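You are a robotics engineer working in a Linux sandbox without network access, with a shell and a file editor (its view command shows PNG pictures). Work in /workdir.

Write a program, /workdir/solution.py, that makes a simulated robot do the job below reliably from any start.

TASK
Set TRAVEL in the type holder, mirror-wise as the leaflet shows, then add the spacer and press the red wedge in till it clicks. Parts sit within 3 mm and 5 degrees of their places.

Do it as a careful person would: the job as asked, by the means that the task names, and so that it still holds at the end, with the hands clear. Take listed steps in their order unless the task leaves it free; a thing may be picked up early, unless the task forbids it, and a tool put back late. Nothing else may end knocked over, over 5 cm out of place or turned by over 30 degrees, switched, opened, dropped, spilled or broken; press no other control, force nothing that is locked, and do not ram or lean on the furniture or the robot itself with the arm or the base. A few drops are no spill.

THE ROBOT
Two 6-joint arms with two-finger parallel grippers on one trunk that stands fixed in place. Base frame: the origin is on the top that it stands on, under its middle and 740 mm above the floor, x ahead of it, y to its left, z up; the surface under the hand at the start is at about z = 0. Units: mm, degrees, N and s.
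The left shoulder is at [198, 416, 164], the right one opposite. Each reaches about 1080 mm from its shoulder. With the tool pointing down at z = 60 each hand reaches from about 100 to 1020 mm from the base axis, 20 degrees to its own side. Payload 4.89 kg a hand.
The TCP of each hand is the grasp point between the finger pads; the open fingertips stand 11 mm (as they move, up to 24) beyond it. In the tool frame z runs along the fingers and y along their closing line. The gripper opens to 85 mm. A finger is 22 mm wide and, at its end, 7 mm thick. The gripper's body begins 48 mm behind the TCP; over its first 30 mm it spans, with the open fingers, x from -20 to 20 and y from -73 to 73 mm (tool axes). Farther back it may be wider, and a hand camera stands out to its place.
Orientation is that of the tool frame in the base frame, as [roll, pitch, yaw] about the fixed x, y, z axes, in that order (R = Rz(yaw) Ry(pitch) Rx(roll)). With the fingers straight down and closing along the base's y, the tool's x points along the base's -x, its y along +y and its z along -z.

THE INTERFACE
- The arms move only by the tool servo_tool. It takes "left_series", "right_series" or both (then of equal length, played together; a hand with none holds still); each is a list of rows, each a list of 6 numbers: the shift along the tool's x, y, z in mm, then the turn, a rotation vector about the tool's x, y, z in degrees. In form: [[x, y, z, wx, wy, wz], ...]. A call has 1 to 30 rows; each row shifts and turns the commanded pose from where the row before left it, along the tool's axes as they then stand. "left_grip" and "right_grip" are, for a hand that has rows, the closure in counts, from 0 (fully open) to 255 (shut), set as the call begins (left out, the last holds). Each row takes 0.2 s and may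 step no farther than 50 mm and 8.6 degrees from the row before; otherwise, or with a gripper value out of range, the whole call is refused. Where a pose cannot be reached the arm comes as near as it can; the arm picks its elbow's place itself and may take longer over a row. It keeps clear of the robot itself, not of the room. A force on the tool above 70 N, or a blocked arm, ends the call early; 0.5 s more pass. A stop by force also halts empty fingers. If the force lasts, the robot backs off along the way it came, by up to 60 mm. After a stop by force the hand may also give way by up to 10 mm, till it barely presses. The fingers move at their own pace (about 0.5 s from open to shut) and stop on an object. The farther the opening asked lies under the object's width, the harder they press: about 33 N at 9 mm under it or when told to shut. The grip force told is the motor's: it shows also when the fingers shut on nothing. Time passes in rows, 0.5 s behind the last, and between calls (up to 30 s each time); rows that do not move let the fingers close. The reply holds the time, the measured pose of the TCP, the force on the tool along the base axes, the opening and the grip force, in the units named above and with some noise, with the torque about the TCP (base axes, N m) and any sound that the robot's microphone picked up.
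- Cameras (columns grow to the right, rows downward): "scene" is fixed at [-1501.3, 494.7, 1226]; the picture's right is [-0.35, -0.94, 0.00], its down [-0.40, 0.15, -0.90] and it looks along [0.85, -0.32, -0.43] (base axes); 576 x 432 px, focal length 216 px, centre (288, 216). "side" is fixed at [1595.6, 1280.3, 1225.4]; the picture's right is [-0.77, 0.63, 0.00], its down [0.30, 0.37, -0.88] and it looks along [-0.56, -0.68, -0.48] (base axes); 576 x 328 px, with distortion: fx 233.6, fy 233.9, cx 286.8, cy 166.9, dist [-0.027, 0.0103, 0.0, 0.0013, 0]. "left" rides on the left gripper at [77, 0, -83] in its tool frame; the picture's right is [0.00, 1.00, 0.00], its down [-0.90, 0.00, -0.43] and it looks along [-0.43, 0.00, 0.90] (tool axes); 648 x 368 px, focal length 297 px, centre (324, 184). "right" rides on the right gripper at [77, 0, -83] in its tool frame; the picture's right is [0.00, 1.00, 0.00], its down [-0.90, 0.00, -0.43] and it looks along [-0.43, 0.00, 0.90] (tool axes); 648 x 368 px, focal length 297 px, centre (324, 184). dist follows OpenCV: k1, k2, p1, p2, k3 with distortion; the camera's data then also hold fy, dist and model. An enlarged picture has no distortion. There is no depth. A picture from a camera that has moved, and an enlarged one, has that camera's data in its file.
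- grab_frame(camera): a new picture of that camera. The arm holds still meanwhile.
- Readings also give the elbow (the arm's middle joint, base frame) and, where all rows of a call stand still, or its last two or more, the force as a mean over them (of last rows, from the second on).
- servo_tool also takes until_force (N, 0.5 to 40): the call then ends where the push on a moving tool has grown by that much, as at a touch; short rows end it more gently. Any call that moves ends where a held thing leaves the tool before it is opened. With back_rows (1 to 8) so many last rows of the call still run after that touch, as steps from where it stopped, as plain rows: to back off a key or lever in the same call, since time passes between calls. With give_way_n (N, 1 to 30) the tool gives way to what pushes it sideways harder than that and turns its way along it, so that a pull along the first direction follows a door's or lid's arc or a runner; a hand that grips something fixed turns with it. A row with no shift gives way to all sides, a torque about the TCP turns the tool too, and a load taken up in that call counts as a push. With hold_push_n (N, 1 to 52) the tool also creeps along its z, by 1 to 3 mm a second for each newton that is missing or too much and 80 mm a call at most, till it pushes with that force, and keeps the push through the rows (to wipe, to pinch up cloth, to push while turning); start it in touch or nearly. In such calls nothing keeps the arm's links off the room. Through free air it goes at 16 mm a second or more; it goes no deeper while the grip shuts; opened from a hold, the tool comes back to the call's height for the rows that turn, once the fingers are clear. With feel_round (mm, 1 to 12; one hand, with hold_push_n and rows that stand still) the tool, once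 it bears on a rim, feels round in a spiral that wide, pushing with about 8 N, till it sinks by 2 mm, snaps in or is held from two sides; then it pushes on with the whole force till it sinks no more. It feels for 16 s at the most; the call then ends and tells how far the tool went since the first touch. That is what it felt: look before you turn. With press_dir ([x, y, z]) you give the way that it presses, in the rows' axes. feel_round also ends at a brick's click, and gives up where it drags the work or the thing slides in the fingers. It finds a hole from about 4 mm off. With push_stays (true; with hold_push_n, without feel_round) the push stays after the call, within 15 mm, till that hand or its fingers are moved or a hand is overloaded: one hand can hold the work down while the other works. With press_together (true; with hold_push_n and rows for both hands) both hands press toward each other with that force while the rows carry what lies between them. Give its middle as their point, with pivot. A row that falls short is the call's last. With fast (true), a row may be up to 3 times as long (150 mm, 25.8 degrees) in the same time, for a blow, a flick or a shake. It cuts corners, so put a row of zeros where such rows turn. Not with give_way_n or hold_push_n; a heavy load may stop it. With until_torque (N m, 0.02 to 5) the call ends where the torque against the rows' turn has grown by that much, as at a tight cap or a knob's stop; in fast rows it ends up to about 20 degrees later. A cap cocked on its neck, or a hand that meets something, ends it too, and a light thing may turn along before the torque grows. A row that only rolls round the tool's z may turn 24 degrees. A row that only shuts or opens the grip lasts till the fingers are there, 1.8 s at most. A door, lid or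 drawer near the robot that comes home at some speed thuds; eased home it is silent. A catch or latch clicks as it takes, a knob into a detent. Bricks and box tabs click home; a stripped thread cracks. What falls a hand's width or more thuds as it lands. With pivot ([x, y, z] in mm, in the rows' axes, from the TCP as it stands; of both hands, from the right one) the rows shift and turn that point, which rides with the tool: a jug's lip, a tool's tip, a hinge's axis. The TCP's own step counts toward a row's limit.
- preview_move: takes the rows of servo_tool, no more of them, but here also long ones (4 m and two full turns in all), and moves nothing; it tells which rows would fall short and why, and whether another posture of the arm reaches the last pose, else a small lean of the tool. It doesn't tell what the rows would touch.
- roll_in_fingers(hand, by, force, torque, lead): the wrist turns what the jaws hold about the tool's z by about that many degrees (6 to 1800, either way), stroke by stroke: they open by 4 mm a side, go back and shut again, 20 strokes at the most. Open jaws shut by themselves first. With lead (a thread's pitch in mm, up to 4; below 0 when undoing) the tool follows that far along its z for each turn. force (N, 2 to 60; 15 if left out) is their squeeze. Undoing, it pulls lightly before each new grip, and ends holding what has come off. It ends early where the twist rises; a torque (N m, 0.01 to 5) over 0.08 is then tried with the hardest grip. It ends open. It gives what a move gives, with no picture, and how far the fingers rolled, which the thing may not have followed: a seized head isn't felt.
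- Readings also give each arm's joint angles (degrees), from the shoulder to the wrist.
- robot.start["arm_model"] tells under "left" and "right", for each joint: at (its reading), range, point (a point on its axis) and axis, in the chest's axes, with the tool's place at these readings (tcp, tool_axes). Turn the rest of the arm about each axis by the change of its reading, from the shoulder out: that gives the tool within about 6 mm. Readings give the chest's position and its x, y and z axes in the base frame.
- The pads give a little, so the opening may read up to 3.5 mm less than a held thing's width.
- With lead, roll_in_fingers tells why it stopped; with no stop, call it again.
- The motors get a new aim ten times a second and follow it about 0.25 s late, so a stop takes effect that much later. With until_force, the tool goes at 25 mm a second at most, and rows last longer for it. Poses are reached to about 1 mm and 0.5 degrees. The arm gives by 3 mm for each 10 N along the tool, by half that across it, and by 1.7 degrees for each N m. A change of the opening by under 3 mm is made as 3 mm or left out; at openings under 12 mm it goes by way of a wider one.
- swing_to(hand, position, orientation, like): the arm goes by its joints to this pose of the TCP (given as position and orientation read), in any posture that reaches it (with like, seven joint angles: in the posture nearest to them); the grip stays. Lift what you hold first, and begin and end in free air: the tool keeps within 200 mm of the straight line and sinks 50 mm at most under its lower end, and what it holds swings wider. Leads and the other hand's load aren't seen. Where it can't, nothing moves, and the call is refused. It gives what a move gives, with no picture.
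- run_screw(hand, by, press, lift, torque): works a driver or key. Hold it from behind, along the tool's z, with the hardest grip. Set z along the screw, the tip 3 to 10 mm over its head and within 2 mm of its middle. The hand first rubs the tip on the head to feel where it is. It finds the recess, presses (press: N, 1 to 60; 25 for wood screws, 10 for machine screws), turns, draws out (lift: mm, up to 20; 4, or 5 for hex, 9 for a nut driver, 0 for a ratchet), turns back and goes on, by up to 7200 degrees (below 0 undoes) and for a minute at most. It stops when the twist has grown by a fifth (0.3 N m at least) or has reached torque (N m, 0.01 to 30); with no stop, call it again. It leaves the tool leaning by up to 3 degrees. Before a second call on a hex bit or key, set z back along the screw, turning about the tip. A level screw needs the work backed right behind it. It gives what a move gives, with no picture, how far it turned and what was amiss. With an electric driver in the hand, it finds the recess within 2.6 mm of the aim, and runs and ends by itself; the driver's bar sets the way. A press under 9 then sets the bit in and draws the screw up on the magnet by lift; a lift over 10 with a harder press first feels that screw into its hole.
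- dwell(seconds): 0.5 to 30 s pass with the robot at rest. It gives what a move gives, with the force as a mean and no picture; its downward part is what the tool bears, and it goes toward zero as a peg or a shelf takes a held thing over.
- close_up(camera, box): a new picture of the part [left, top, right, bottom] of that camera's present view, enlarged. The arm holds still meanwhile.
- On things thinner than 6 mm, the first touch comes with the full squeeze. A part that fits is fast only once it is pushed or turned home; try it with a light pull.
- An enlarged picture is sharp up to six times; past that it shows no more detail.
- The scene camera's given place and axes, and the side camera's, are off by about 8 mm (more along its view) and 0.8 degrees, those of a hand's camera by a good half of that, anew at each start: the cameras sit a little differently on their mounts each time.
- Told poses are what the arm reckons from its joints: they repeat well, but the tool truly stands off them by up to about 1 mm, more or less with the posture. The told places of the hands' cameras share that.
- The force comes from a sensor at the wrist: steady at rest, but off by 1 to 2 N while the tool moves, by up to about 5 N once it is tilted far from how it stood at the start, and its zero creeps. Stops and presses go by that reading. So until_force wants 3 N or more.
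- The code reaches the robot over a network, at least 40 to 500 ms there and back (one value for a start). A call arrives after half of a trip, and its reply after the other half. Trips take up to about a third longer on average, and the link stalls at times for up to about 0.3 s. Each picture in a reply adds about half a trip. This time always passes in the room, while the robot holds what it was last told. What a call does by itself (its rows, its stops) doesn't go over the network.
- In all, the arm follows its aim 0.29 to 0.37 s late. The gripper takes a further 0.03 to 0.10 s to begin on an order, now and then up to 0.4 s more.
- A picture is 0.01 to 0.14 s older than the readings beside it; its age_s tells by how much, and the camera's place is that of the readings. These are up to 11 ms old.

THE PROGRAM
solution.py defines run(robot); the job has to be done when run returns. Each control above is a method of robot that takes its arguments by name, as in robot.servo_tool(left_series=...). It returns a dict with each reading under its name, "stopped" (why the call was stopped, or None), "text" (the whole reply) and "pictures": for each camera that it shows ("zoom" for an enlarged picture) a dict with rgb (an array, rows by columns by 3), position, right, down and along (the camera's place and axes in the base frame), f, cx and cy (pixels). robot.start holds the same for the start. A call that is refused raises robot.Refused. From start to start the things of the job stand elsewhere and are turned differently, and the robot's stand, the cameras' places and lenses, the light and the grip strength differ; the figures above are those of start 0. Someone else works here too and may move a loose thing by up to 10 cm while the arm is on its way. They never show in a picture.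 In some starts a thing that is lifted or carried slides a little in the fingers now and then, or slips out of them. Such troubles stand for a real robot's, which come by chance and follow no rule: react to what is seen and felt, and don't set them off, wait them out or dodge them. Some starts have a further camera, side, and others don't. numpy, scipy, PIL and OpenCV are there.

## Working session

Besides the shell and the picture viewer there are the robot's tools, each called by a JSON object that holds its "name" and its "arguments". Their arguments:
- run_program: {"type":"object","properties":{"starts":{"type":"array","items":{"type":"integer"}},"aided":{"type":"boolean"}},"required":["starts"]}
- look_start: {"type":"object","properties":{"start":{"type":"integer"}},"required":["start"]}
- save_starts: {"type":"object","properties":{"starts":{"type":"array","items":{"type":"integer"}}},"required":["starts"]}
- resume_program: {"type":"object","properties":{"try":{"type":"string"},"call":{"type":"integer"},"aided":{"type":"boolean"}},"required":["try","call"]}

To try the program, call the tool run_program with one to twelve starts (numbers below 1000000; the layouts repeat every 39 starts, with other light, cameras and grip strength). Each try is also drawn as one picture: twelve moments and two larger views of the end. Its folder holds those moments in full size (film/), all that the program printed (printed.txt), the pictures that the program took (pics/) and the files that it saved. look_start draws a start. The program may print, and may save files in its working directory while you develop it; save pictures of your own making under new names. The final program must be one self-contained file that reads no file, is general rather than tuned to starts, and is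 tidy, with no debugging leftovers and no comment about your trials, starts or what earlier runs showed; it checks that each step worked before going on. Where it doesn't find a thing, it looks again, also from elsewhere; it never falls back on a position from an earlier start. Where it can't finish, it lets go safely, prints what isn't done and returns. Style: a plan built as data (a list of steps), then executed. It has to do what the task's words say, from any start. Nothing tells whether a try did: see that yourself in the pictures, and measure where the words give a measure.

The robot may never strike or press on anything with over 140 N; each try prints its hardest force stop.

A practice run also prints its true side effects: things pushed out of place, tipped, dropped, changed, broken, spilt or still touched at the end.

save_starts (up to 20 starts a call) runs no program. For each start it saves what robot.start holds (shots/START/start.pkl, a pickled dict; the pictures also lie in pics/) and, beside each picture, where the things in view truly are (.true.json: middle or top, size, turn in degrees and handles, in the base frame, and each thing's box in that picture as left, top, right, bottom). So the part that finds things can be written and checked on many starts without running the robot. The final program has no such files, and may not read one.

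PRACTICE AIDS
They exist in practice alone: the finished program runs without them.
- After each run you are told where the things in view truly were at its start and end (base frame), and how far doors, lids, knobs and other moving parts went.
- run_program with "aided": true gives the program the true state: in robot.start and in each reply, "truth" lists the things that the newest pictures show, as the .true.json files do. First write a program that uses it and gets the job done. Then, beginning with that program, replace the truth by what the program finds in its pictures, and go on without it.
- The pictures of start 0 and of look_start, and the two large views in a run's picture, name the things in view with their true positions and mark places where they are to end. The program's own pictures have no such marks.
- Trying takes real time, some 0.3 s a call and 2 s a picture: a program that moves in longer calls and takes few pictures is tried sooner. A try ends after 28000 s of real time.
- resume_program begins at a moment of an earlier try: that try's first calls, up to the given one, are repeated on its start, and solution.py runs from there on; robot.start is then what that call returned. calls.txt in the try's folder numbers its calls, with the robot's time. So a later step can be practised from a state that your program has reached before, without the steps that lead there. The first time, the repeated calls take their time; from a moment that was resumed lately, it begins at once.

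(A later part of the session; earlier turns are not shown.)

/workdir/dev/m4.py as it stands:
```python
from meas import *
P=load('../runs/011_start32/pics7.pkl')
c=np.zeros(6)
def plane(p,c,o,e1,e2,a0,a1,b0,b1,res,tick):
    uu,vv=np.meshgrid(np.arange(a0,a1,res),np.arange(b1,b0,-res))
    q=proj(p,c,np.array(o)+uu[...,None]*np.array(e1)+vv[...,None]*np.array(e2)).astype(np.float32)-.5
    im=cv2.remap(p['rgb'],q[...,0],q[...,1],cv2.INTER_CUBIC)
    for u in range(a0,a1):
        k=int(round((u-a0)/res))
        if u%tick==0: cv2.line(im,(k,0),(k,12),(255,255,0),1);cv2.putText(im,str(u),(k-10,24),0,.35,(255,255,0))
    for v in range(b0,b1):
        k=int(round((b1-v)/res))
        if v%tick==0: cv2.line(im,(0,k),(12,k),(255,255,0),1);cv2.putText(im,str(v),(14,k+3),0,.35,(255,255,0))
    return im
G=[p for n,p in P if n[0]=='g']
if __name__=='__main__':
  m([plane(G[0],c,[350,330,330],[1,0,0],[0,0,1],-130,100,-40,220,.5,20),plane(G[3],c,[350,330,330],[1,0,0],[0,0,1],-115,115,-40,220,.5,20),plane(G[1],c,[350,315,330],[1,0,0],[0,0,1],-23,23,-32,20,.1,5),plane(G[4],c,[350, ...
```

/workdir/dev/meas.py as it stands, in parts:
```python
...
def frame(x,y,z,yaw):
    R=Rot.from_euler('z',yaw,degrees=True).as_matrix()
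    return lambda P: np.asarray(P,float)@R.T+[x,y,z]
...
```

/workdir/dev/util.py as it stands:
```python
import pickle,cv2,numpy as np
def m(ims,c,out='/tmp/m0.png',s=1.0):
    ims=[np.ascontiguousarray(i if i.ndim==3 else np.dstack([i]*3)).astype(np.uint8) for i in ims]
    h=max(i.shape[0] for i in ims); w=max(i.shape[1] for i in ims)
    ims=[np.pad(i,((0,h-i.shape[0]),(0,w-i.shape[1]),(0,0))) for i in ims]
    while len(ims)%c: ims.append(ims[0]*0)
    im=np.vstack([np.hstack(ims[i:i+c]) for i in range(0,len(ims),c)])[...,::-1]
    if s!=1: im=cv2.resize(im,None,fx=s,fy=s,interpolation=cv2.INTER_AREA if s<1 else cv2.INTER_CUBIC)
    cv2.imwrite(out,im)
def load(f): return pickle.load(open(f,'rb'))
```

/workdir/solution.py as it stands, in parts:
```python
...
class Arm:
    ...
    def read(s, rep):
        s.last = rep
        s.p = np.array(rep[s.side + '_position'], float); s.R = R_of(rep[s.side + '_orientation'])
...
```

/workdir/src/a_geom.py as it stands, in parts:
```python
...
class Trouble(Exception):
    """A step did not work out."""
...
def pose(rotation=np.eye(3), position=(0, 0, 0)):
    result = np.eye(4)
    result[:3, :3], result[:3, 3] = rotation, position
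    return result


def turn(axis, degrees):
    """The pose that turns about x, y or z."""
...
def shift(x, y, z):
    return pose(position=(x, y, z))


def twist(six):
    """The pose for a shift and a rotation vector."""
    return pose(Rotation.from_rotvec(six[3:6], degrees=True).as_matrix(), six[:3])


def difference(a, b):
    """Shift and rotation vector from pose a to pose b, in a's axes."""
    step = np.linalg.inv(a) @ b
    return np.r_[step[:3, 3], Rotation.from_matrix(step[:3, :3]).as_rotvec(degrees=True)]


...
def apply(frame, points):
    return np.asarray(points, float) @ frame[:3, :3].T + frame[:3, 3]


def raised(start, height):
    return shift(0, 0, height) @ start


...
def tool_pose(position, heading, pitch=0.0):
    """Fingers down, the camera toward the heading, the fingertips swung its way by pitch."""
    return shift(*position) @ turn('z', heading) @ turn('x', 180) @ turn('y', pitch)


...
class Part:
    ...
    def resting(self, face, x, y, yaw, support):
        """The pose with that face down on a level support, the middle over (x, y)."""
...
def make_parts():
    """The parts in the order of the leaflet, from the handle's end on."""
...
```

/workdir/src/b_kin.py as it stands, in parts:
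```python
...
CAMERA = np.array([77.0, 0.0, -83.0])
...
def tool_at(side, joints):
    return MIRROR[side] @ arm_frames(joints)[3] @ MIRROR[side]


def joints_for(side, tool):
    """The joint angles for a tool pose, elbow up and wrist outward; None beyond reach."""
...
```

View /workdir/start0/pics/000_left.png

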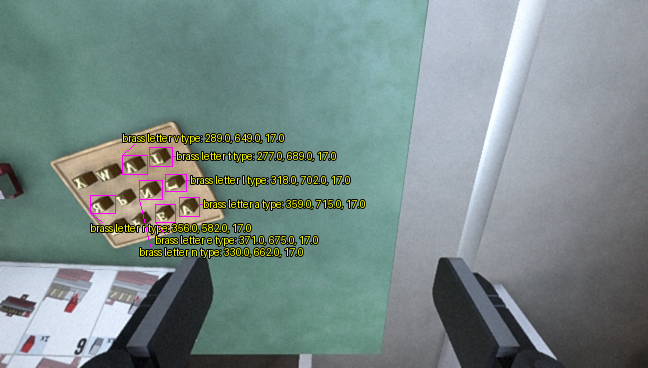

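```bash
cd /workdir; cat layouts.txt | head -60; cat dev/explore7.py; ls runs/011_start32; cat runs/011_start32/printed.txt | head -40
```

```text
0 [206.9, 921.5, 343.2] [-180.0, 0.0, -179.9] [474.9, 13.0, 295.2] [180.0, 0.2, -179.9] [-0.0, -0.0, 164.1] 297.1
      brass letter t type [277.0, 689.0, 17.0] [15.0, 17.0, 24.0] -72.0
      brass letter r type [356.0, 582.0, 17.0] [16.0, 17.0, 24.0] 108.0
      brass letter a type [359.0, 715.0, 17.0] [17.0, 17.0, 24.0] 108.0
      brass letter v type [289.0, 649.0, 17.0] [16.0, 17.0, 24.0] -72.0
      brass letter e type [371.0, 675.0, 17.0] [15.0, 17.0, 24.0] -72.0
      brass letter l type [318.0, 702.0, 17.0] [14.0, 17.0, 24.0] 18.0
      steel spacer [364.0, 285.0, 10.0] [12.0, 17.0, 20.0] -24.0
      wooden palm [420.0, -163.0, 57.0] [119.0, 30.0, 85.0] -90.0
      passport cover [410.0, 85.0, 5.0] [98.0, 138.0, 9.0] -94.0
      foil order slip [535.0, 80.0, 0.0] [100.0, 65.0, 1.0] -96.0
      palm block [420.0, -168.0, 15.0] [75.0, 60.0, 29.0] -90.0
      finger block [285.0, -135.0, 10.0] [230.0, 56.0, 20.0] -90.0
      brass letter n type [330.0, 662.0, 17.0] [17.0, 17.0, 24.0] -72.0
1 [466.5, 578.2, 252.4] [180.0, 0.0, 180.0] [653.2, -281.7, 272.1] [-179.9, 0.0, -180.0] [-0.1, 0.2, 164.2] 297.1
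      brass letter t type [357.0, 439.0, 17.0] [15.0, 17.0, 24.0] -106.0
      brass letter r type [364.0, 306.0, 17.0] [16.0, 17.0, 24.0] 74.0
      brass letter a type [440.0, 415.0, 17.0] [17.0, 17.0, 24.0] 74.0
      brass letter v type [346.0, 399.0, 17.0] [16.0, 17.0, 24.0] -106.0
      brass letter e type [428.0, 375.0, 17.0] [15.0, 17.0, 24.0] -106.0
      brass letter l type [398.0, 427.0, 17.0] [14.0, 17.0, 24.0] -16.0
      brass letter n type [387.0, 387.0, 17.0] [17.0, 17.0, 24.0] -106.0
      type case [381.0, 367.0, 6.0] [205.0, 165.0, 11.0] -106.0
      brass letter f type [417.0, 335.0, 17.0] [14.0, 17.0, 24.0] -106.0
      brass letter p type [375.0, 347.0, 17.0] [13.0, 17.0, 24.0] -106.0
      brass letter w type [334.0, 358.0, 17.0] [20.0, 17.0, 24.0] 74.0
      brass letter k type [405.0, 294.0, 17.0] [18.0, 17.0, 24.0] -16.0
      brass letter y type [323.0, 318.0, 17.0] [18.0, 17.0, 24.0] -106.0
2 [206.7, 925.0, 329.4] [180.0, 0.0, -179.9] [473.7, 36.2, 263.5] [-180.0, 0.0, 180.0] [-0.1, 0.0, 164.0] 297.1
      brass letter t type [263.0, 558.0, 17.0] [15.0, 17.0, 24.0] -84.0
      brass letter r type [319.0, 437.0, 17.0] [16.0, 17.0, 24.0] 96.0
      brass letter a type [348.0, 567.0, 17.0] [17.0, 17.0, 24.0] 96.0
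      brass letter v type [267.0, 516.0, 17.0] [16.0, 17.0, 24.0] -84.0
      brass letter e type [353.0, 525.0, 17.0] [15.0, 17.0, 24.0] -84.0
      brass letter l type [305.0, 562.0, 17.0] [14.0, 17.0, 24.0] 6.0
      passport cover [410.0, -15.0, 5.0] [98.0, 138.0, 9.0] -94.0
      foil order slip [535.0, -20.0, 0.0] [100.0, 65.0, 1.0] -96.0
      wooden palm [420.0, -263.0, 57.0] [119.0, 30.0, 85.0] -90.0
      palm block [420.0, -268.0, 15.0] [75.0, 60.0, 29.0] -90.0
      foil stamp leaflet [527.0, 393.0, 133.0] [420.0, 193.0, 265.0] -89.0
      finger block [285.0, -235.0, 10.0] [230.0, 56.0, 20.0] -90.0
3 [207.9, 915.2, 304.5] [180.0, 0.1, -179.8] [474.6, 2.7, 256.8] [-180.0, -0.1, -180.0] [0.2, 0.0, 164.0] 297.1
      brass letter t type [293.0, 618.0, 17.0] [15.0, 17.0, 24.0] -79.0
      brass letter r type [359.0, 503.0, 17.0] [16.0, 17.0, 24.0] 101.0
      brass letter a type [378.0, 635.0, 17.0] [17.0, 17.0, 24.0] 101.0
      brass letter v type [301.0, 577.0, 17.0] [16.0, 17.0, 24.0] -79.0
      brass letter e type [386.0, 593.0, 17.0] [15.0, 17.0, 24.0] -79.0
      brass letter l type [336.0, 626.0, 17.0] [14.0, 17.0, 24.0] 11.0
      steel spacer [178.0, 316.0, 10.0] [12.0, 17.0, 20.0] -142.0
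      red locking wedge [299.0, 197.0, 4.0] [14.0, 17.0, 22.0] 43.0
      passport cover [410.0, 35.0, 5.0] [98.0, 138.0, 9.0] -94.0
      foil order slip [535.0, 30.0, 0.0] [100.0, 65.0, 1.0] -96.0
      wooden thumb [285.0, -89.0, 44.0] [35.0, 19.0, 70.0] -90.0
      wooden palm [420.0, -213.0, 57.0] [119.0, 30.0, 85.0] -90.0
      medium wooden finger [285.0, -139.0, 50.0] [17.0, 16.0, 87.0] -90.0
      palm block [420.0, -218.0, 15.0] [75.0, 60.0, 29.0] -90.0
      short wooden finger [285.0, -185.0, 42.0] [17.0, 16.0, 71.0] -90.0
      long wooden finger [285.0, -231.0, 56.0] [17.0, 16.0, 99.0] -90.0
4 [207.5, 917.1, 297.8] [-180.0, 0.0, -180.0] [384.9, 54.7, 288.3] [179.9, 0.0, 180.0] [0.2, 0.0, 164.1] 297.1
      brass letter t type [368.0, 606.0, 17.0] [15.0, 17.0, 24.0] -94.0
def run(robot):
    L = Arm(robot, 'left'); Rr = Arm(robot, 'right')
    T = {t['name'].split()[2]: t['centre'] for t in robot.start['truth'] if 'letter' in t['name']}
    L.move([376, 594, 150], down(201), grip=0)
    for yaw, pitch, dx, z in ((201, 25.6, 20, 100), (201, 0, 0, 80), (111, 0, 0, 80), (291, 0, 0, 80)):
        R = down(yaw, pitch)
        L.move([376 - dx * R[0, 0], 594 - dx * R[1, 0], z], R)
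        for k in 'travel': zoom(L, k, [*T[k][:2], 22], 6)
    L.move([376, 594, 200], down(201))
    L.move([350, 330, 330], down(180), grip=204)
    # right camera looks at the left hand from the side
    Rr.move([350, -100, 350], down(270, 0))
    Rr.move([350, 60, 330], down(270, -55), grip=0)
    shot(Rr, 'g'); zoom(Rr, 'gz', [350, 330, 320], 6); zoom(Rr, 'gz', [340, 330, 400], 2)
    L.move([350, 330, 330], down(270))
    shot(Rr, 'g'); zoom(Rr, 'gz', [350, 330, 320], 6); zoom(Rr, 'gz', [350, 330, 400], 2)
    print(L.p, L.R)
    pickle.dump(PICS, open('pics7.pkl', 'wb'))
calls.txt
film
film.png
pics
pics7.pkl
printed.txt
solution.py
[350.2 330.4 330.3] [[-6.98121777e-03 -9.99975631e-01 -2.43691461e-05]
 [-9.99969539e-01  6.98126030e-03 -3.49056635e-03]
 [ 3.49065142e-03 -1.22298005e-16 -9.99993908e-01]]
```

```bash
cd /workdir; python3 -c "
import pickle,json
print(pickle.load(open('dev/x32b.pkl','rb')))
d=pickle.load(open('shots/32/start.pkl','rb'))
print(d.keys())
import glob
seen={}
for f in glob.glob('shots/32/pics/*.true.json'):
    for t in json.load(open(f))['things']: seen[t['name']]=t
for k,t in seen.items(): print(k,t['centre'],t['size'],t['yaw'],t['tilt'])
print(d['left_position'],d['right_position'])
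"; cat dev/m5.py | head -40
```

```text
[-1.19624747e+00  4.03903270e+00 -2.39151593e+00  2.27010321e-01
  7.81431223e-02 -4.78410674e-01  3.20179780e+02  3.40662345e+02
  3.71284813e+01  9.00912136e+01  1.39666921e+02  3.21150447e+01
  3.75150002e+02  2.73921023e+02  2.01686061e+01  7.27372552e+01
  1.19610344e+01  1.68977997e+01]
dict_keys(['stopped', 'text', 'time_s', 'left_position', 'left_orientation', 'left_wrist_force', 'left_moment', 'left_gripper_width', 'left_grip_force', 'left_joint angles', 'left_elbow', 'right_position', 'right_orientation', 'right_wrist_force', 'right_moment', 'right_gripper_width', 'right_grip_force', 'right_joint angles', 'right_elbow', 'chest position', 'chest axes', 'head pan, tilt', 'pictures', 'arm_model'])
brass letter t type [313.0, 637.0, 17.0] [15.0, 17.0, 24.0] -69.0 0
brass letter r type [399.0, 536.0, 17.0] [16.0, 17.0, 24.0] 111.0 0
brass letter a type [393.0, 669.0, 17.0] [17.0, 17.0, 24.0] 111.0 0
brass letter v type [328.0, 598.0, 17.0] [16.0, 17.0, 24.0] -69.0 0
brass letter e type [408.0, 629.0, 17.0] [15.0, 17.0, 24.0] -69.0 0
brass letter l type [353.0, 653.0, 17.0] [14.0, 17.0, 24.0] 21.0 0
steel spacer [375.0, 273.0, 10.0] [12.0, 17.0, 20.0] 73.0 0
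red locking wedge [213.0, 352.0, 4.0] [14.0, 17.0, 22.0] -85.0 77
brass letter y type [359.0, 520.0, 17.0] [18.0, 17.0, 24.0] -69.0 0
brass letter w type [343.0, 559.0, 17.0] [20.0, 17.0, 24.0] 111.0 0
brass letter p type [383.0, 575.0, 17.0] [13.0, 17.0, 24.0] -69.0 0
brass letter n type [368.0, 614.0, 17.0] [17.0, 17.0, 24.0] -69.0 0
brass letter k type [439.0, 551.0, 17.0] [18.0, 17.0, 24.0] 21.0 0
brass letter f type [423.0, 590.0, 17.0] [14.0, 17.0, 24.0] -69.0 0
type case [376.0, 594.0, 6.0] [205.0, 165.0, 11.0] -69.0 0
passport cover [410.0, 35.0, 5.0] [98.0, 138.0, 9.0] -94.0 0
[334.7, 520.2, 278.9] [385.9, 44.8, 325.0]
from meas import *
from m4 import plane
np.set_printoptions(suppress=True,linewidth=150)
P=load('../runs/011_start32/pics7.pkl'); c=load('x32b.pkl')[:6]
T=dict(t=(313,637,-69,15),r=(399,536,111,16),a=(393,669,111,17),v=(328,598,-69,16),e=(408,629,-69,15),l=(353,653,21,14))
def rect(x0,x1,w,z): 
    c=[[x0,-w,z],[x1,-w,z],[x1,w,z],[x0,w,z]]
    return [[c[i],c[(i+1)%4]] for i in range(4)]
ims=[];out={}
for k,(x,y,yaw,w) in T.items():
    V=[p for n,p in P if n==k]
    # glyph height and place from agreement between the views
    def R(p,x,y,z,yaw,res=.05):
        F=frame(x,y,z,yaw); uu,vv=np.meshgrid(np.arange(-10,10,res)+res/2,np.arange(10,-10,-res)-res/2)
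        q=proj(p,c,F(np.stack([uu,vv,uu*0],-1))).astype(np.float32)-.5
        return cv2.remap(p['rgb'],q[...,0],q[...,1],cv2.INTER_CUBIC)
    def box(q): return frame(*q[:4])(np.array(rect(-q[4]/2,q[4]/2,q[5]/2,0)))
    q=np.array([x,y,27.8,yaw,w,17.])
    # per-view xy shift removed by fitting views on their own after the joint fit
    for rng in (.9,.7,.5,.4):
        O=[find(p,c,box(q),rng,12) for p in V]
        r=least_squares(lambda q:np.concatenate([resid(p,c,box(q),o) for p,o in zip(V,O)]),q,loss='cauchy',f_scale=.15); q=r.x
    print(k,q.round(2),np.median(abs(r.fun)).round(3))
    ims+=[R(p,q[0],q[1],29,q[3],.08) for p in V[:2]]
    out[k]=q
pickle.dump(out,open('lq.pkl','wb'))
m(ims,6)
```

```bash
cd /workdir; cat > dev/arm0.py <<'EOF'

import pickle
class Arm:
    def __init__(self, robot, side):
        self.robot, self.side = robot, side
        self.take(robot.start); self.aim = self.tool.copy(); self.opening = 85
    def take(self, reply):
        s = self.side; self.last = reply
        self.tool = pose(Rotation.from_euler('xyz', reply[s + '_orientation'], degrees=True).as_matrix(), reply[s + '_position'])
        self.joints = np.delete(reply[s + '_joint angles'], 2)
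        self.force = np.array(reply[s + '_wrist_force']); self.width = reply[s + '_gripper_width']
    def line(self, goal, step=40, angle=8, opening=None, n=None, **kw):
        d = difference(self.aim, goal)
        n = n or max(1, int(np.ceil(max(np.linalg.norm(d[:3]) / step, np.linalg.norm(d[3:]) / angle))))
        poses = [self.aim @ twist(d * k / n) for k in range(n + 1)]
        rows = [difference(a, b).tolist() for a, b in zip(poses, poses[1:])]
        for i in range(0, n, 30):
            a = {self.side + '_series': rows[i:i + 30]}
            if opening is not None: a[self.side + '_grip'] = int(np.clip(round((85.1 - opening) * 3), 0, 255))
            rep = self.robot.servo_tool(**a, **kw)
        self.take(rep)
        self.aim = self.tool.copy() if rep['stopped'] else goal.copy()
        return rep
    def grip(self, opening): return self.line(self.aim, opening=opening)
    def say(self, what, frame=np.eye(4)):
        t = np.linalg.inv(frame) @ self.tool; a = np.linalg.inv(frame) @ self.aim
        print(what, t[:3, 3].round(1), 'aim', a[:3, 3].round(1), 'F', (frame[:3, :3].T @ self.force).round(1), 'w', self.width, self.last[self.side + '_grip_force'], self.last['stopped'] and self.last['stopped'][:50], self.last.get('sound', ''))
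PICS = []
def zoom(A, name, P, z):
    R = A.tool[:3, :3]
    d = np.array(P) - apply(A.tool, CAMERA)
    zz = d @ R @ [-.4324, 0, .9017]
    u, v = 324 + 297.1 * (d @ R @ [0, 1, 0]) / zz, 184 + 297.1 * (d @ R @ [-.9017, 0, -.4324]) / zz
    w, h = 324 / z, 184 / z
    u = np.clip(u, w, 648 - w); v = np.clip(v, h, 368 - h)
    rep = A.robot.close_up(camera=A.side, box=[float(b) for b in (u - w, v - h, u + w, v + h)])
    p = dict(rep['pictures']['zoom']); p['tool'] = A.tool.copy(); p['width'] = A.width
    PICS.append((name, p))
    return rep
EOF
cat > dev/phys1.py <<'EOF'

def run(robot):
    L = Arm(robot, 'left')
    H = shift(320.18, 340.66, 37.1) @ turn('z', -89.91)
    parts = make_parts()
    truth = {t['name']: t for t in robot.start['truth']}
    at = dict(T=(313,637,-69),R=(399,536,111),A=(393,669,111),V=(328,598,-69),E=(408,629,-69),L=(353,653,21), spacer=(375.15,273.9,72.7))
    L.line(raised(L.aim, 0), opening=26)
    for part in parts[:7]:
        x, y, yaw = at[part.name]
        P = shift(x, y, 5 if part.outlines else 0) @ turn('z', yaw)
        # camera toward the far end or the handle
        off = -(11 - part.width / 2 + 0.5)
        best = None
        for head in (180, 0):
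            G = tool_pose((off, 0, 13 + 24.2), head)
            j1, j2 = joints_for('left', P @ G), joints_for('left', H @ part.place @ G)
            c = max(abs(j1[5]), abs(j2[5]))
            if best is None or c < best[0]: best = (c, head, G)
        G = best[2]; print(part.name, best[:2])
        L.line(raised(P @ G, 60), opening=26)
        zoom(L, 'pre', apply(P, [0, 0, 20]), 4)
        L.line(P @ G, step=20); L.say('down', P)
        L.grip(5); L.say('grip', P)
        zoom(L, 'held', apply(P, [0, 0, 20]), 4)
        L.line(raised(P @ G, 70), step=25)
        S = H @ shift(-3, 0, 0) @ part.place @ G
        L.line(raised(S, 50))
        L.line(raised(S, 16)); L.say('above', H)
        zoom(L, 'above', apply(H @ part.place, [0, 0, 25]), 3)
        L.line(raised(S, -1.5), step=4, until_force=6); L.say('in', H)
        L.line(raised(L.aim, 0.5))
        L.line(H @ shift(6, 0, 0) @ np.linalg.inv(H) @ L.aim, step=2, until_force=4); L.say('slid', H)
        print('   expected', (part.place @ G)[:3, 3].round(1))
        L.grip(24); L.say('open', H)
        L.line(raised(L.aim, 50))
        zoom(L, 'after', apply(H @ part.place, [0, 0, 20]), 3)
    pickle.dump(PICS, open('phys1.pkl', 'wb'))
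EOF
cat src/a_geom.py src/b_kin.py dev/arm0.py dev/phys1.py > solution.py
```

```text
(no output)
```

{"name": "run_program", "arguments": {"starts": [32], "aided": true}}

```text
start 32: the program ran to its end; ended at 162 s after 106 calls; force stops 0; side effects: foil type leaflet on the floor; picture: runs/012_start32/film.png
truly, at the start (base frame, mm): brass letter t type middle [313.0, 637.0, 17.0], turned -69.0 degrees; brass letter r type middle [399.0, 536.0, 17.0], turned 111.0 degrees; brass letter a type middle [393.0, 669.0, 17.0], turned 111.0 degrees; brass letter v type middle [328.0, 598.0, 17.0], turned -69.0 degrees; brass letter e type middle [408.0, 629.0, 17.0], turned -69.0 degrees; brass letter l type middle [353.0, 653.0, 17.0], turned 21.0 degrees; steel spacer middle [375.0, 273.0, 10.0], turned 73.0 degrees; red locking wedge middle [213.0, 352.0, 4.0], turned -85.0 degrees; brass letter y type middle [359.0, 520.0, 17.0], turned -69.0 degrees; brass letter w type middle [343.0, 559.0, 17.0], turned 111.0 degrees; brass letter p type middle [383.0, 575.0, 17.0], turned -69.0 degrees; brass letter n type middle [368.0, 614.0, 17.0], turned -69.0 degrees; brass letter k type middle [439.0, 551.0, 17.0], turned 21.0 degrees; brass letter f type middle [423.0, 590.0, 17.0], turned -69.0 degrees; type case middle [376.0, 594.0, 6.0], turned -69.0 degrees; passport cover middle [410.0, 35.0, 5.0], turned -94.0 degrees
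truly, at the end (base frame, mm): brass letter t type middle [320.0, 290.0, 38.0], turned -90.0 degrees; brass letter r type middle [346.0, 425.0, 8.0], turned 85.0 degrees; brass letter a type middle [393.0, 669.0, 17.0], turned 111.0 degrees; brass letter v type middle [328.0, 598.0, 17.0], turned -69.0 degrees; brass letter e type middle [408.0, 629.0, 17.0], turned -69.0 degrees; brass letter l type middle [353.0, 653.0, 17.0], turned 21.0 degrees; steel spacer middle [375.0, 273.0, 10.0], turned 73.0 degrees; red locking wedge middle [213.0, 352.0, 4.0], turned -85.0 degrees; brass letter y type middle [359.0, 520.0, 17.0], turned -69.0 degrees; brass letter k type middle [439.0, 551.0, 17.0], turned 21.0 degrees; brass letter p type middle [383.0, 575.0, 17.0], turned -69.0 degrees; brass letter w type middle [343.0, 559.0, 17.0], turned 111.0 degrees; brass letter f type middle [423.0, 590.0, 17.0], turned -69.0 degrees; type case middle [376.0, 594.0, 6.0], turned -69.0 degrees; brass letter n type middle [368.0, 614.0, 17.0], turned -69.0 degrees; passport cover middle [410.0, 35.0, 5.0], turned -94.0 degrees
5.2] aim [11.7 -0.  24.7] F [ 0.1 -0.   0.9] w 5.9 0.0 None 
slid [-72.8  44.5  26.2] aim [17.7  0.  25.2] F [0.2 0.5 0.2] w 5.9 0.1 None 
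   expected [14.7  0.  26.2]
open [-72.6  44.6  26.2] aim [17.7  0.  25.2] F [0.  0.2 0.2] w 24.1 0.0 None 
V (np.float64(77.02656465800558), 0)
down [195.3 246.3  37.8] aim [-3.6  0.  37.2] F [ 0.4 -0.4  1. ] w 26.9 0.0 None 
grip [195.3 246.3  37.7] aim [-3.6  0.  37.2] F [ 0.  -0.2  0.7] w 5.9 0.2 None 
above [-79.7  65.8  43.6] aim [-5.2  0.  42.2] F [0.2 0.2 0.7] w 5.9 0.2 None 
in [-80.3  66.3  26. ] aim [-5.2  0.  24.7] F [ 0.3 -0.3  0.7] w 5.9 0.0 None 
slid [-77.9  60.3  25.9] aim [ 0.8  0.  25.2] F [0.2 0.3 0. ] w 5.9 0.1 None 
   expected [-2.2  0.  26.2]
open [-77.9  60.3  26. ] aim [ 0.8  0.  25.2] F [0.5 0.2 0. ] w 24.1 0.1 None 
E (np.float64(73.2687259626339), 0)
down [275.6 190.8  38.2] aim [-4.1  0.  37.2] F [ 0.  -0.2  0.9] w 26.9 0.1 None 
grip [275.6 190.8  38. ] aim [-4.1  0.  37.2] F [-0.3 -0.1  0.8] w 5.9 0.0 None 
above [-86.   81.   42.6] aim [-21.    0.   42.2] F [-0.  -0.3  0.8] w 5.9 0.0 None 
in [-86.   81.   24.9] aim [-21.    0.   24.7] F [ 0.4 -0.1  0.9] w 5.9 0.1 None 
slid [-83.8  75.5  25.5] aim [-15.    0.   25.2] F [0.1 0.1 0.4] w 5.9 0.1 None 
   expected [-18.    0.   26.2]
open [-83.9  75.5  25.4] aim [-15.    0.   25.2] F [-0.1  0.4  0.2] w 24.1 0.0 None 
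L (np.float64(110.24764988666132), 180)
down [ 253.1 -260.7   38.3] aim [-4.3  0.  37.2] F [-0.3 -0.1  0.8] w 26.9 0.1 None 
grip [ 253.1 -260.7   38.1] aim [-4.3  0.  37.2] F [-0.2  0.1  0.8] w 5.9 0.1 None 
above [-95.1 112.6  43. ] aim [-35.9   0.   42.2] F [-0.3  0.3  0.4] w 5.9 0.0 None 
in [-95.  112.7  25.2] aim [-35.9   0.   24.7] F [-0.1  0.   0.5] w 5.9 0.1 None 
slid [-92.1 107.8  26.2] aim [-29.9   0.   25.2] F [0.1 0.3 0.4] w 5.9 0.0 None 
   expected [-32.9   0.   26.2]
open [-92.  107.8  26.1] aim [-29.9   0.   25.2] F [0.1 0.1 0.4] w 24.1 0.1 None 
spacer (np.float64(104.16875186248608), 0)
down [147.8   1.8  50.6] aim [-5.5  0.  37.2] F [ 0.  -0.1  0.6] w 26.9 0.1 None 
grip [147.9   1.8  50.2] aim [-5.5  0.  37.2] F [ 0.2 -0.2  0.6] w 5.9 0.1 None 
above [-73.9  98.1  49.6] aim [-50.2   0.   42.2] F [ 0.1 -0.3  0.8] w 5.9 0.1 None 
in [-73.6  97.8  32. ] aim [-50.2   0.   24.7] F [ 0.2 -0.2  1. ] w 5.9 0.1 None 
slid [-76.4 103.3  32.4] aim [-44.2   0.   25.2] F [ 0.4 -0.5  0.5] w 5.9 0.2 None 
   expected [-47.2   0.   26.2]
open [-76.5 103.4  32.5] aim [-44.2   0.   25.2] F [ 0.4 -0.3  0.5] w 24.1 0.1 None
```

```bash
cd /workdir; head -24 runs/012_start32/printed.txt; sed -n 1,30p runs/012_start32/calls.txt | cut -c1-220
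```

```text
T (np.float64(88.25703630654822), 0)
down [-3.7 -0.1 37.6] aim [-3.9  0.  37.2] F [0.1 0.1 0. ] w 26.0 0.0 None 
grip [-3.4  0.  37.4] aim [-3.9  0.  37.2] F [ 0.2 -0.1  0.5] w 16.8 35.6 None 
above [43.7 -0.3 42.7] aim [43.4  0.  42.2] F [ 0.4 -0.   0.2] w 16.8 36.1 None 
in [43.3  0.3 26.5] aim [43.3  0.3 26.5] F [ 0.1 -0.   1.1] w 16.8 35.7 stopped in row 5 (left hand): the force on the too 
slid [47.7  0.1 27.1] aim [47.7  0.1 27.1] F [-1.  -0.4  0.2] w 16.8 36.0 stopped in row 3 (left hand): the force on the too 
   expected [46.4  0.  26.2]
open [47.7  0.1 27. ] aim [47.7  0.1 27.1] F [-0.1 -0.2  0.5] w 24.1 0.0 None 
R (np.float64(95.20878248814762), 180)
down [-3.4 -0.2 37.2] aim [-3.3 -0.  37.2] F [ 0.  -0.2  0.5] w 26.9 0.0 None 
grip [-3.5 -0.1 37.3] aim [-3.3 -0.  37.2] F [ 0.  -0.2  0.8] w 16.8 35.9 None 
above [-69.3  34.9  42.7] aim [28.1 -0.  42.2] F [0.2 0.3 0.5] w 16.8 35.8 None 
in [-69.1  34.9  25. ] aim [28.1 -0.  24.7] F [-0.1  0.   0.2] w 16.8 35.9 None 
slid [-66.8  29.8  24.6] aim [34.1 -0.  25.2] F [-0.7  2.2 -0.2] w 16.8 35.5 None 
   expected [31.1  0.  26.2]
open [-66.6  29.5  24.9] aim [34.1 -0.  25.2] F [0.2 0.1 0.5] w 24.1 0.1 None 
A (np.float64(98.9960401930147), 180)
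down [-306.7 -224.4   37.6] aim [-3.1  0.  37.2] F [-0.1  0.5  0.4] w 26.9 0.0 None 
grip [-306.7 -224.4   37.6] aim [-3.1  0.  37.2] F [-0.2  0.3  0.4] w 5.9 0.0 None 
above [-75.2  50.   43.7] aim [11.7 -0.  42.2] F [0.  0.1 0.6] w 5.9 0.1 None 
in [-75.   49.8  25.2] aim [11.7 -0.  24.7] F [ 0.1 -0.   0.9] w 5.9 0.0 None 
slid [-72.8  44.5  26.2] aim [17.7  0.  25.2] F [0.2 0.5 0.2] w 5.9 0.1 None 
   expected [14.7  0.  26.2]
open [-72.6  44.6  26.2] aim [17.7  0.  25.2] F [0.  0.2 0.2] w 24.1 0.0 None 
1 1.5 s servo_tool
2 5.4 s servo_tool
3 5.8 s close_up
4 7.6 s servo_tool
5 9.1 s servo_tool
6 9.5 s close_up
7 11.3 s servo_tool
8 14.2 s servo_tool
9 15.4 s servo_tool
10 15.8 s close_up
11 18.4 s servo_tool
12 19.7 s servo_tool
13 21.4 s servo_tool
14 22.9 s servo_tool
15 24.4 s servo_tool
16 24.7 s close_up
17 27.4 s servo_tool
18 27.8 s close_up
19 29.6 s servo_tool
20 31.1 s servo_tool
21 31.5 s close_up
22 33.3 s servo_tool
23 36.8 s servo_tool
24 38.1 s servo_tool
25 38.5 s close_up
26 40.7 s servo_tool
27 42.0 s servo_tool
28 43.6 s servo_tool
29 45.1 s servo_tool
30 46.5 s servo_tool
```

View /workdir/runs/012_start32/film.png

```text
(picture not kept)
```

```bash
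cd /workdir; python3 - <<'EOF'
s=open('dev/arm0.py').read()
s=s.replace('''    def line(self, goal, step=40, angle=8, opening=None, n=None, **kw):
        d = difference(self.aim, goal)
        n = n or max(1, int(np.ceil(max(np.linalg.norm(d[:3]) / step, np.linalg.norm(d[3:]) / angle))))
        poses = [self.aim @ twist(d * k / n) for k in range(n + 1)]
''','''    def travel(self, goal, **kw):
        a, b = joints_for(self.side, self.aim), joints_for(self.side, goal)
        for n in range(1, 90):
            poses = [tool_at(self.side, a + (b - a) * k / n) for k in range(n + 1)]
            for k, p in enumerate(poses): p[2, 3] = self.aim[2, 3] + (goal[2, 3] - self.aim[2, 3]) * k / n
            d = np.array([difference(p, q) for p, q in zip(poses, poses[1:])])
            if np.linalg.norm(d[:, :3], axis=1).max() < 35 and np.linalg.norm(d[:, 3:], axis=1).max() < 8: break
        return self.go(poses, goal, **kw)
    def line(self, goal, step=40, angle=8, n=None, **kw):
        d = difference(self.aim, goal)
        n = n or max(1, int(np.ceil(max(np.linalg.norm(d[:3]) / step, np.linalg.norm(d[3:]) / angle))))
        return self.go([self.aim @ twist(d * k / n) for k in range(n + 1)], goal, **kw)
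    def go(self, poses, goal, opening=None, **kw):
        n = len(poses) - 1
''').replace('''        return rep
    def grip''','''        if np.linalg.norm(self.aim[:3, 3] - self.tool[:3, 3]) > 16:
            print(rep['text']); raise Trouble('off')
        return rep
    def grip''')
open('dev/arm0.py','w').write(s)
s=open('dev/phys1.py').read()
s=s.replace("L.line(raised(P @ G, 60), opening=26)","L.travel(raised(P @ G, 60), opening=26)").replace("L.line(raised(S, 50))","L.travel(raised(S, 50))")
s=s.replace("L.say('down', P)","pass").replace("; L.say('open', H)","").replace("; L.say('above', H)","").replace("; print(part.name, best[:2])","; print(part.name, best[1])")
open('dev/phys1.py','w').write(s)
EOF
cat src/a_geom.py src/b_kin.py dev/arm0.py dev/phys1.py > solution.py
```

```text
(no output)
```

{"name": "run_program", "arguments": {"starts": [32], "aided": true}}

```text
start 32: the program ran to its end; ended at 178 s after 106 calls; force stops 0; side effects: none; picture: runs/013_start32/film.png
truly, at the start (base frame, mm): brass letter t type middle [313.0, 637.0, 17.0], turned -69.0 degrees; brass letter r type middle [399.0, 536.0, 17.0], turned 111.0 degrees; brass letter a type middle [393.0, 669.0, 17.0], turned 111.0 degrees; brass letter v type middle [328.0, 598.0, 17.0], turned -69.0 degrees; brass letter e type middle [408.0, 629.0, 17.0], turned -69.0 degrees; brass letter l type middle [353.0, 653.0, 17.0], turned 21.0 degrees; steel spacer middle [375.0, 273.0, 10.0], turned 73.0 degrees; red locking wedge middle [213.0, 352.0, 4.0], turned -85.0 degrees; brass letter y type middle [359.0, 520.0, 17.0], turned -69.0 degrees; brass letter w type middle [343.0, 559.0, 17.0], turned 111.0 degrees; brass letter p type middle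 [383.0, 575.0, 17.0], turned -69.0 degrees; brass letter n type middle [368.0, 614.0, 17.0], turned -69.0 degrees; brass letter k type middle [439.0, 551.0, 17.0], turned 21.0 degrees; brass letter f type middle [423.0, 590.0, 17.0], turned -69.0 degrees; type case middle [376.0, 594.0, 6.0], turned -69.0 degrees; passport cover middle [410.0, 35.0, 5.0], turned -94.0 degrees
truly, at the end (base frame, mm): brass letter t type middle [320.0, 290.0, 38.0], turned -90.0 degrees; brass letter r type middle [320.0, 306.0, 38.0], turned -90.0 degrees; brass letter a type middle [320.0, 322.0, 38.0], turned -90.0 degrees; brass letter v type middle [316.0, 626.0, 17.0], turned -70.0 degrees; brass letter e type middle [320.0, 350.0, 38.0], turned -90.0 degrees; brass letter l type middle [320.0, 365.0, 38.0], turned -90.0 degrees; steel spacer middle [320.0, 378.0, 36.0], turned -90.0 degrees; red locking wedge middle [213.0, 352.0, 4.0], turned -85.0 degrees; brass letter y type middle [359.0, 520.0, 17.0], turned -69.0 degrees; brass letter w type middle [343.0, 559.0, 17.0], turned 111.0 degrees; brass letter p type middle [383.0, 575.0, 17.0], turned -69.0 degrees; brass letter k type middle [439.0, 551.0, 17.0], turned 21.0 degrees; type case middle [376.0, 594.0, 6.0], turned -69.0 degrees; brass letter f type middle [423.0, 590.0, 17.0], turned -69.0 degrees; brass letter n type middle [368.0, 614.0, 17.0], turned -69.0 degrees; foil stamp leaflet middle [612.0, 341.0, 133.0], turned -88.0 degrees
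T 0
grip [-4.   0.4 37.6] aim [-3.9  0.  37.2] F [-0.1  0.1  0.5] w 16.8 36.0 None 
in [43.1  0.3 26.5] aim [43.1  0.3 26.5] F [0.  0.1 0.9] w 16.8 35.5 stopped in row 5 (left hand): the force on the too 
slid [47.1  0.3 26.7] aim [47.1  0.3 26.7] F [-1.2 -0.1  0.1] w 16.8 36.1 stopped in row 4 (left hand): the force on the too 
   expected [46.4  0.  26.2]
R 180
grip [-3.7  0.2 37. ] aim [-3.3 -0.  37.2] F [-0.  -0.1  0.7] w 16.8 36.0 None 
in [28.5 -0.2 25.8] aim [28.5 -0.2 25.8] F [-0.2  0.5  1. ] w 16.8 35.6 stopped in row 5 (left hand): the force on the too 
slid [30.5 -0.1 26.7] aim [30.5 -0.1 26.7] F [-0.9 -0.1  0.5] w 16.8 35.7 stopped in row 3 (left hand): the force on the too 
   expected [31.1  0.  26.2]
A 180
grip [-2.8 -0.1 38.3] aim [-3.1  0.  37.2] F [0.2 0.2 0.9] w 16.8 36.2 None 
in [11.5 -0.1 27.5] aim [11.5 -0.1 27.5] F [-0.6  0.6  1.2] w 16.8 35.7 stopped in row 5 (left hand): the force on the too 
slid [15.  -0.2 27.9] aim [15.  -0.2 27.9] F [-1.3  0.5 -0.2] w 16.8 35.9 stopped in row 4 (left hand): the force on the too 
   expected [14.7  0.  26.2]
V 0
grip [-2.8 -0.6 36.5] aim [-3.6  0.  37.2] F [-0.1 -0.4  0.7] w 3.9 0.1 None 
in [-4.8 -0.6 24.2] aim [-5.2  0.  24.7] F [ 0.3 -0.   0.9] w 3.9 0.1 None 
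slid [-1.4 -0.3 25.5] aim [-1.4 -0.3 25.5] F [-0.5 -0.3  0.7] w 3.6 1.6 stopped in row 3 (left hand): the force on the too 
   expected [-2.2  0.  26.2]
E 0
grip [-4.1  0.3 36.1] aim [-4.1  0.  37.2] F [-0.3 -0.5  1.4] w 16.8 35.5 None 
in [-20.7   0.1  25.2] aim [-21.    0.   24.7] F [ 0.2 -1.2  3.3] w 16.8 35.9 None 
slid [-14.6  -0.4  25.1] aim [-15.    0.   25.2] F [-0.3  0.   0.5] w 16.8 35.4 None 
   expected [-18.    0.   26.2]
L 180
grip [-4.2 -0.4 35.7] aim [-4.3  0.  37.2] F [-0.4 -0.   0.9] w 16.8 35.7 None 
in [-35.6  -0.   24.4] aim [-35.9   0.   24.7] F [ 0.5 -0.1  1.4] w 16.8 35.8 None 
slid [-29.5  -0.1  24.6] aim [-29.9   0.   25.2] F [-0.8 -1.3  0.6] w 16.8 35.9 None 
   expected [-32.9   0.   26.2]
spacer 0
grip [-5.8  0.1 37. ] aim [-5.5  0.  37.2] F [-0.5  0.2  1.4] w 16.8 35.6 None 
in [-49.4  -0.1  25.7] aim [-49.4  -0.1  25.7] F [ 0.2 -0.   1.3] w 16.8 35.6 stopped in row 5 (left hand): the force on the too 
slid [-43.7  -0.   26.3] aim [-43.4  -0.1  26.2] F [-0.6 -0.2  0.2] w 16.8 35.1 None 
   expected [-47.2   0.   26.2]
```

```bash
cd /workdir/dev; python3 -c "
from util import *
P=load('../runs/013_start32/phys1.pkl')
print([n for n,p in P])
m([P[i][1]['rgb'] for i in (0,1,2,3,4,5,6,7,24,25,26,27)],4,s=0.62)
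"
```

```text
['pre', 'held', 'above', 'after', 'pre', 'held', 'above', 'after', 'pre', 'held', 'above', 'after', 'pre', 'held', 'above', 'after', 'pre', 'held', 'above', 'after', 'pre', 'held', 'above', 'after', 'pre', 'held', 'above', 'after']
```

View /tmp/m0.png

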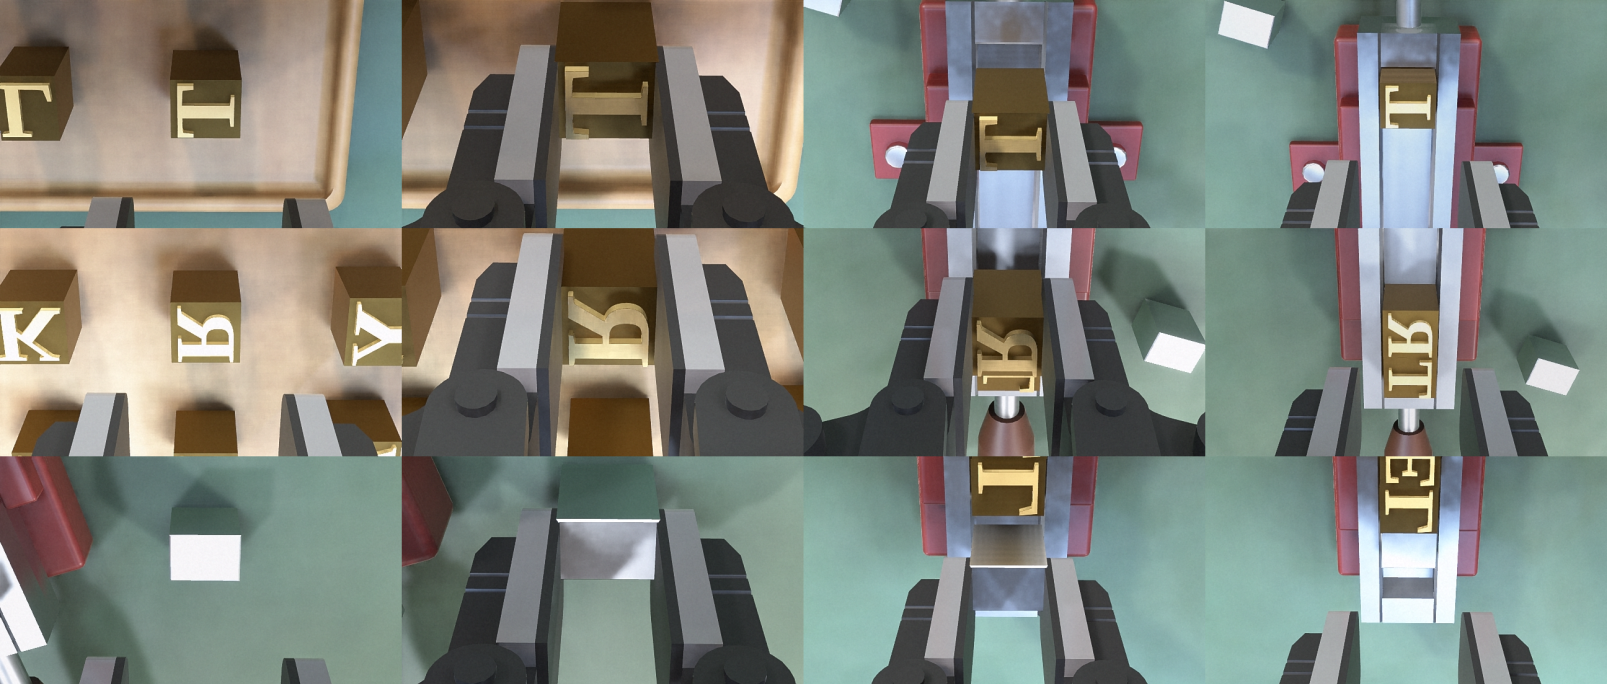

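```bash
cd /workdir; cat > dev/phys2.py <<'EOF'

def run(robot):
    L = Arm(robot, 'left'); R = Arm(robot, 'right')
    H = shift(320.18, 340.66, 37.1) @ turn('z', -89.91)
    parts = make_parts()
    at = dict(T=(313,637,-69),R=(399,536,111),A=(393,669,111),V=(328,598,-69),E=(408,629,-69),L=(353,653,21), spacer=(375.15,273.9,72.7))
    for part in parts[:7]:
        x, y, yaw = at[part.name]
        for rep in range(2):
            P = shift(x, y, 5 if part.outlines else 0) @ turn('z', yaw)
            off = -(11 - part.width / 2 + 0.5)
            best = None
            for head in (180, 0):
                G = tool_pose((off, 0, 13 + 24.2), head)
                j1, j2 = joints_for('left', P @ G), joints_for('left', H @ part.place @ G)
                c = max(abs(j1[5]), abs(j2[5]))
                if best is None or c < best[0]: best = (c, head, G)
            G = best[2]
            L.travel(raised(P @ G, 60), opening=26)
            if rep == 0 and part.outlines:
                t = [t for t in robot.grab_frame(camera='left')['truth'] if t['name'] == 'brass letter %s type' % part.name.lower()][0]
                x, y, yaw = t['centre'][0], t['centre'][1], t['yaw']
        L.line(P @ G, step=20)
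        L.grip(5)
        L.line(raised(P @ G, 70), step=25)
        S = H @ shift(-3, 0, 0) @ part.place @ G
        L.travel(raised(S, 50))
        L.line(raised(S, 16))
        L.line(raised(S, -3), step=4, until_force=6)
        L.line(raised(L.aim, 0.5))
        L.line(H @ shift(7, 0, 0) @ np.linalg.inv(H) @ L.aim, step=2, until_force=4); L.say('slid', H)
        L.grip(24)
        L.line(raised(L.aim, 50))
    L.line(raised(L.aim, 250))
    L.travel(tool_pose((-300, 700, 380), 300))
    w = parts[7]
    W = w.resting(w.faces[3], 213, 352, -85, 0); print(w.faces[3], W.round(2))
    Gs = [tool_pose((213, 352, 26), h) for h in (-85, 95)]
    print([joints_for('right', g).round() for g in Gs])
    g = Gs[0]
    R.travel(raised(g, 250), opening=30); R.line(raised(g, 60)); zoom(R, 'w', [213, 352, 5], 4)
    R.line(g, step=20, until_force=8); R.say('at wedge'); R.grip(5); R.say('got')
    R.line(raised(g, 100)); zoom(R, 'w', apply(R.tool, [0, 0, 20]), 4)
    g = tool_pose((400, 190, 26), 180)
    R.travel(raised(g, 100)); R.line(raised(g, 10)); R.line(raised(g, -2), step=3, until_force=4); R.say('put'); R.grip(30)
    R.line(raised(g, 60)); print([t for t in zoom(R, 'w', [400, 190, 5], 4)['truth'] if 'wedge' in t['name']])
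    R.line(raised(g, 300)); R.travel(tool_pose((400, -300, 400), 180))
    L.travel(tool_pose((400, 190, 300), 180))
    pickle.dump(PICS, open('phys2.pkl', 'wb'))
EOF
cat src/a_geom.py src/b_kin.py dev/arm0.py dev/phys2.py > solution.py
```

```text
(no output)
```

{"name": "run_program", "arguments": {"starts": [32], "aided": true}}

```text
start 32: the program ran to its end; ended at 226 s after 110 calls; force stops 0; side effects: none; picture: runs/014_start32/film.png
truly, at the start (base frame, mm): brass letter t type middle [313.0, 637.0, 17.0], turned -69.0 degrees; brass letter r type middle [399.0, 536.0, 17.0], turned 111.0 degrees; brass letter a type middle [393.0, 669.0, 17.0], turned 111.0 degrees; brass letter v type middle [328.0, 598.0, 17.0], turned -69.0 degrees; brass letter e type middle [408.0, 629.0, 17.0], turned -69.0 degrees; brass letter l type middle [353.0, 653.0, 17.0], turned 21.0 degrees; steel spacer middle [375.0, 273.0, 10.0], turned 73.0 degrees; red locking wedge middle [213.0, 352.0, 4.0], turned -85.0 degrees; brass letter y type middle [359.0, 520.0, 17.0], turned -69.0 degrees; brass letter w type middle [343.0, 559.0, 17.0], turned 111.0 degrees; brass letter p type middle [383.0, 575.0, 17.0], turned -69.0 degrees; brass letter n type middle [368.0, 614.0, 17.0], turned -69.0 degrees; brass letter k type middle [439.0, 551.0, 17.0], turned 21.0 degrees; brass letter f type middle [423.0, 590.0, 17.0], turned -69.0 degrees; type case middle [376.0, 594.0, 6.0], turned -69.0 degrees; passport cover middle [410.0, 35.0, 5.0], turned -94.0 degrees
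truly, at the end (base frame, mm): brass letter v type middle [326.0, 629.0, 17.0], turned -81.0 degrees; brass letter l type middle [320.0, 365.0, 38.0], turned -90.0 degrees; red locking wedge middle [399.0, 190.0, 4.0], turned -180.0 degrees; passport cover middle [410.0, 35.0, 5.0], turned -94.0 degrees; foil stamp leaflet middle [612.0, 341.0, 133.0], turned -88.0 degrees; wooden palm middle [420.0, -213.0, 57.0], turned -90.0 degrees; foil order slip middle [535.0, 30.0, 0.0], turned -96.0 degrees; medium wooden finger middle [285.0, -277.0, 50.0], turned -90.0 degrees; long wooden finger middle [285.0, -231.0, 56.0], turned -90.0 degrees; short wooden finger middle [285.0, -185.0, 42.0], turned -90.0 degrees; wooden thumb middle [285.0, -89.0, 44.0], turned -90.0 degrees; medium wooden finger middle [285.0, -139.0, 50.0], turned -90.0 degrees; palm block middle [420.0, -218.0, 15.0], turned -90.0 degrees; marble plinth middle [325.0, -420.0, 66.0], turned -90.0 degrees; finger block middle [285.0, -185.0, 10.0], turned -90.0 degrees; brass letter y type middle [359.0, 520.0, 17.0], turned -69.0 degrees
slid [47.1  0.3 26.8] aim [47.1  0.3 26.8] F [-1.5 -0.3  0.2] w 16.8 35.4 stopped in row 4 (left hand): the force on the too 
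slid [30.6  0.1 27. ] aim [30.6  0.1 27. ] F [-0.8  0.2  0.1] w 16.8 35.8 stopped in row 4 (left hand): the force on the too 
slid [13.7  0.2 25.4] aim [13.7  0.2 25.4] F [-1.1  0.2  0.2] w 16.8 35.1 stopped in row 4 (left hand): the force on the too 
slid [-1.4 -0.5 23.8] aim [-1.4 -0.5 23.8] F [-1.2  0.7  0.9] w 5.6 0.1 stopped in row 4 (left hand): the force on the too 
slid [-14.   -0.3  25.5] aim [-13.5   0.1  25.8] F [-0.2  0.2 -0.4] w 16.8 36.2 None 
slid [-29.1  -0.1  27.1] aim [-28.9  -0.1  27.3] F [-0.2 -0.1  0.1] w 16.8 35.9 None 
slid [-43.7   0.1  26.8] aim [-44.1  -0.1  26.7] F [-0.6 -0.8  0.1] w 16.8 36.1 None 
[-0.97465187  0.         -0.22372691] [[ 2.0000e-02  1.0000e+00 -8.0000e-02  2.1393e+02]
 [-2.2000e-01  9.0000e-02  9.7000e-01  3.4132e+02]
 [ 9.7000e-01  0.0000e+00  2.2000e-01  1.6600e+00]
 [ 0.0000e+00  0.0000e+00  0.0000e+00  1.0000e+00]]
[array([ 69.,  50.,  67., 116.,  90., -26.]), array([ 69.,  50.,  67., 116.,  90., 154.])]
at wedge [213.2 352.4  26. ] aim [213. 352.  26.] F [0.2 0.6 0.5] w 29.7 0.0 None 
got [213.2 352.4  25.9] aim [213. 352.  26.] F [0.1 0.4 0.9] w 17.1 35.9 None 
put [400.2 189.8  26.1] aim [400.2 189.8  26.1] F [ 0.5  0.8 -0.1] w 16.8 36.2 stopped in row 5 (right hand): the force on the to 
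[{'name': 'red locking wedge', 'centre': [399.0, 190.0, 4.0], 'size': [14.0, 17.0, 22.0], 'yaw': -180.0, 'tilt': 77, 'foot_top_z': [-5.0, 14.0]}]
```

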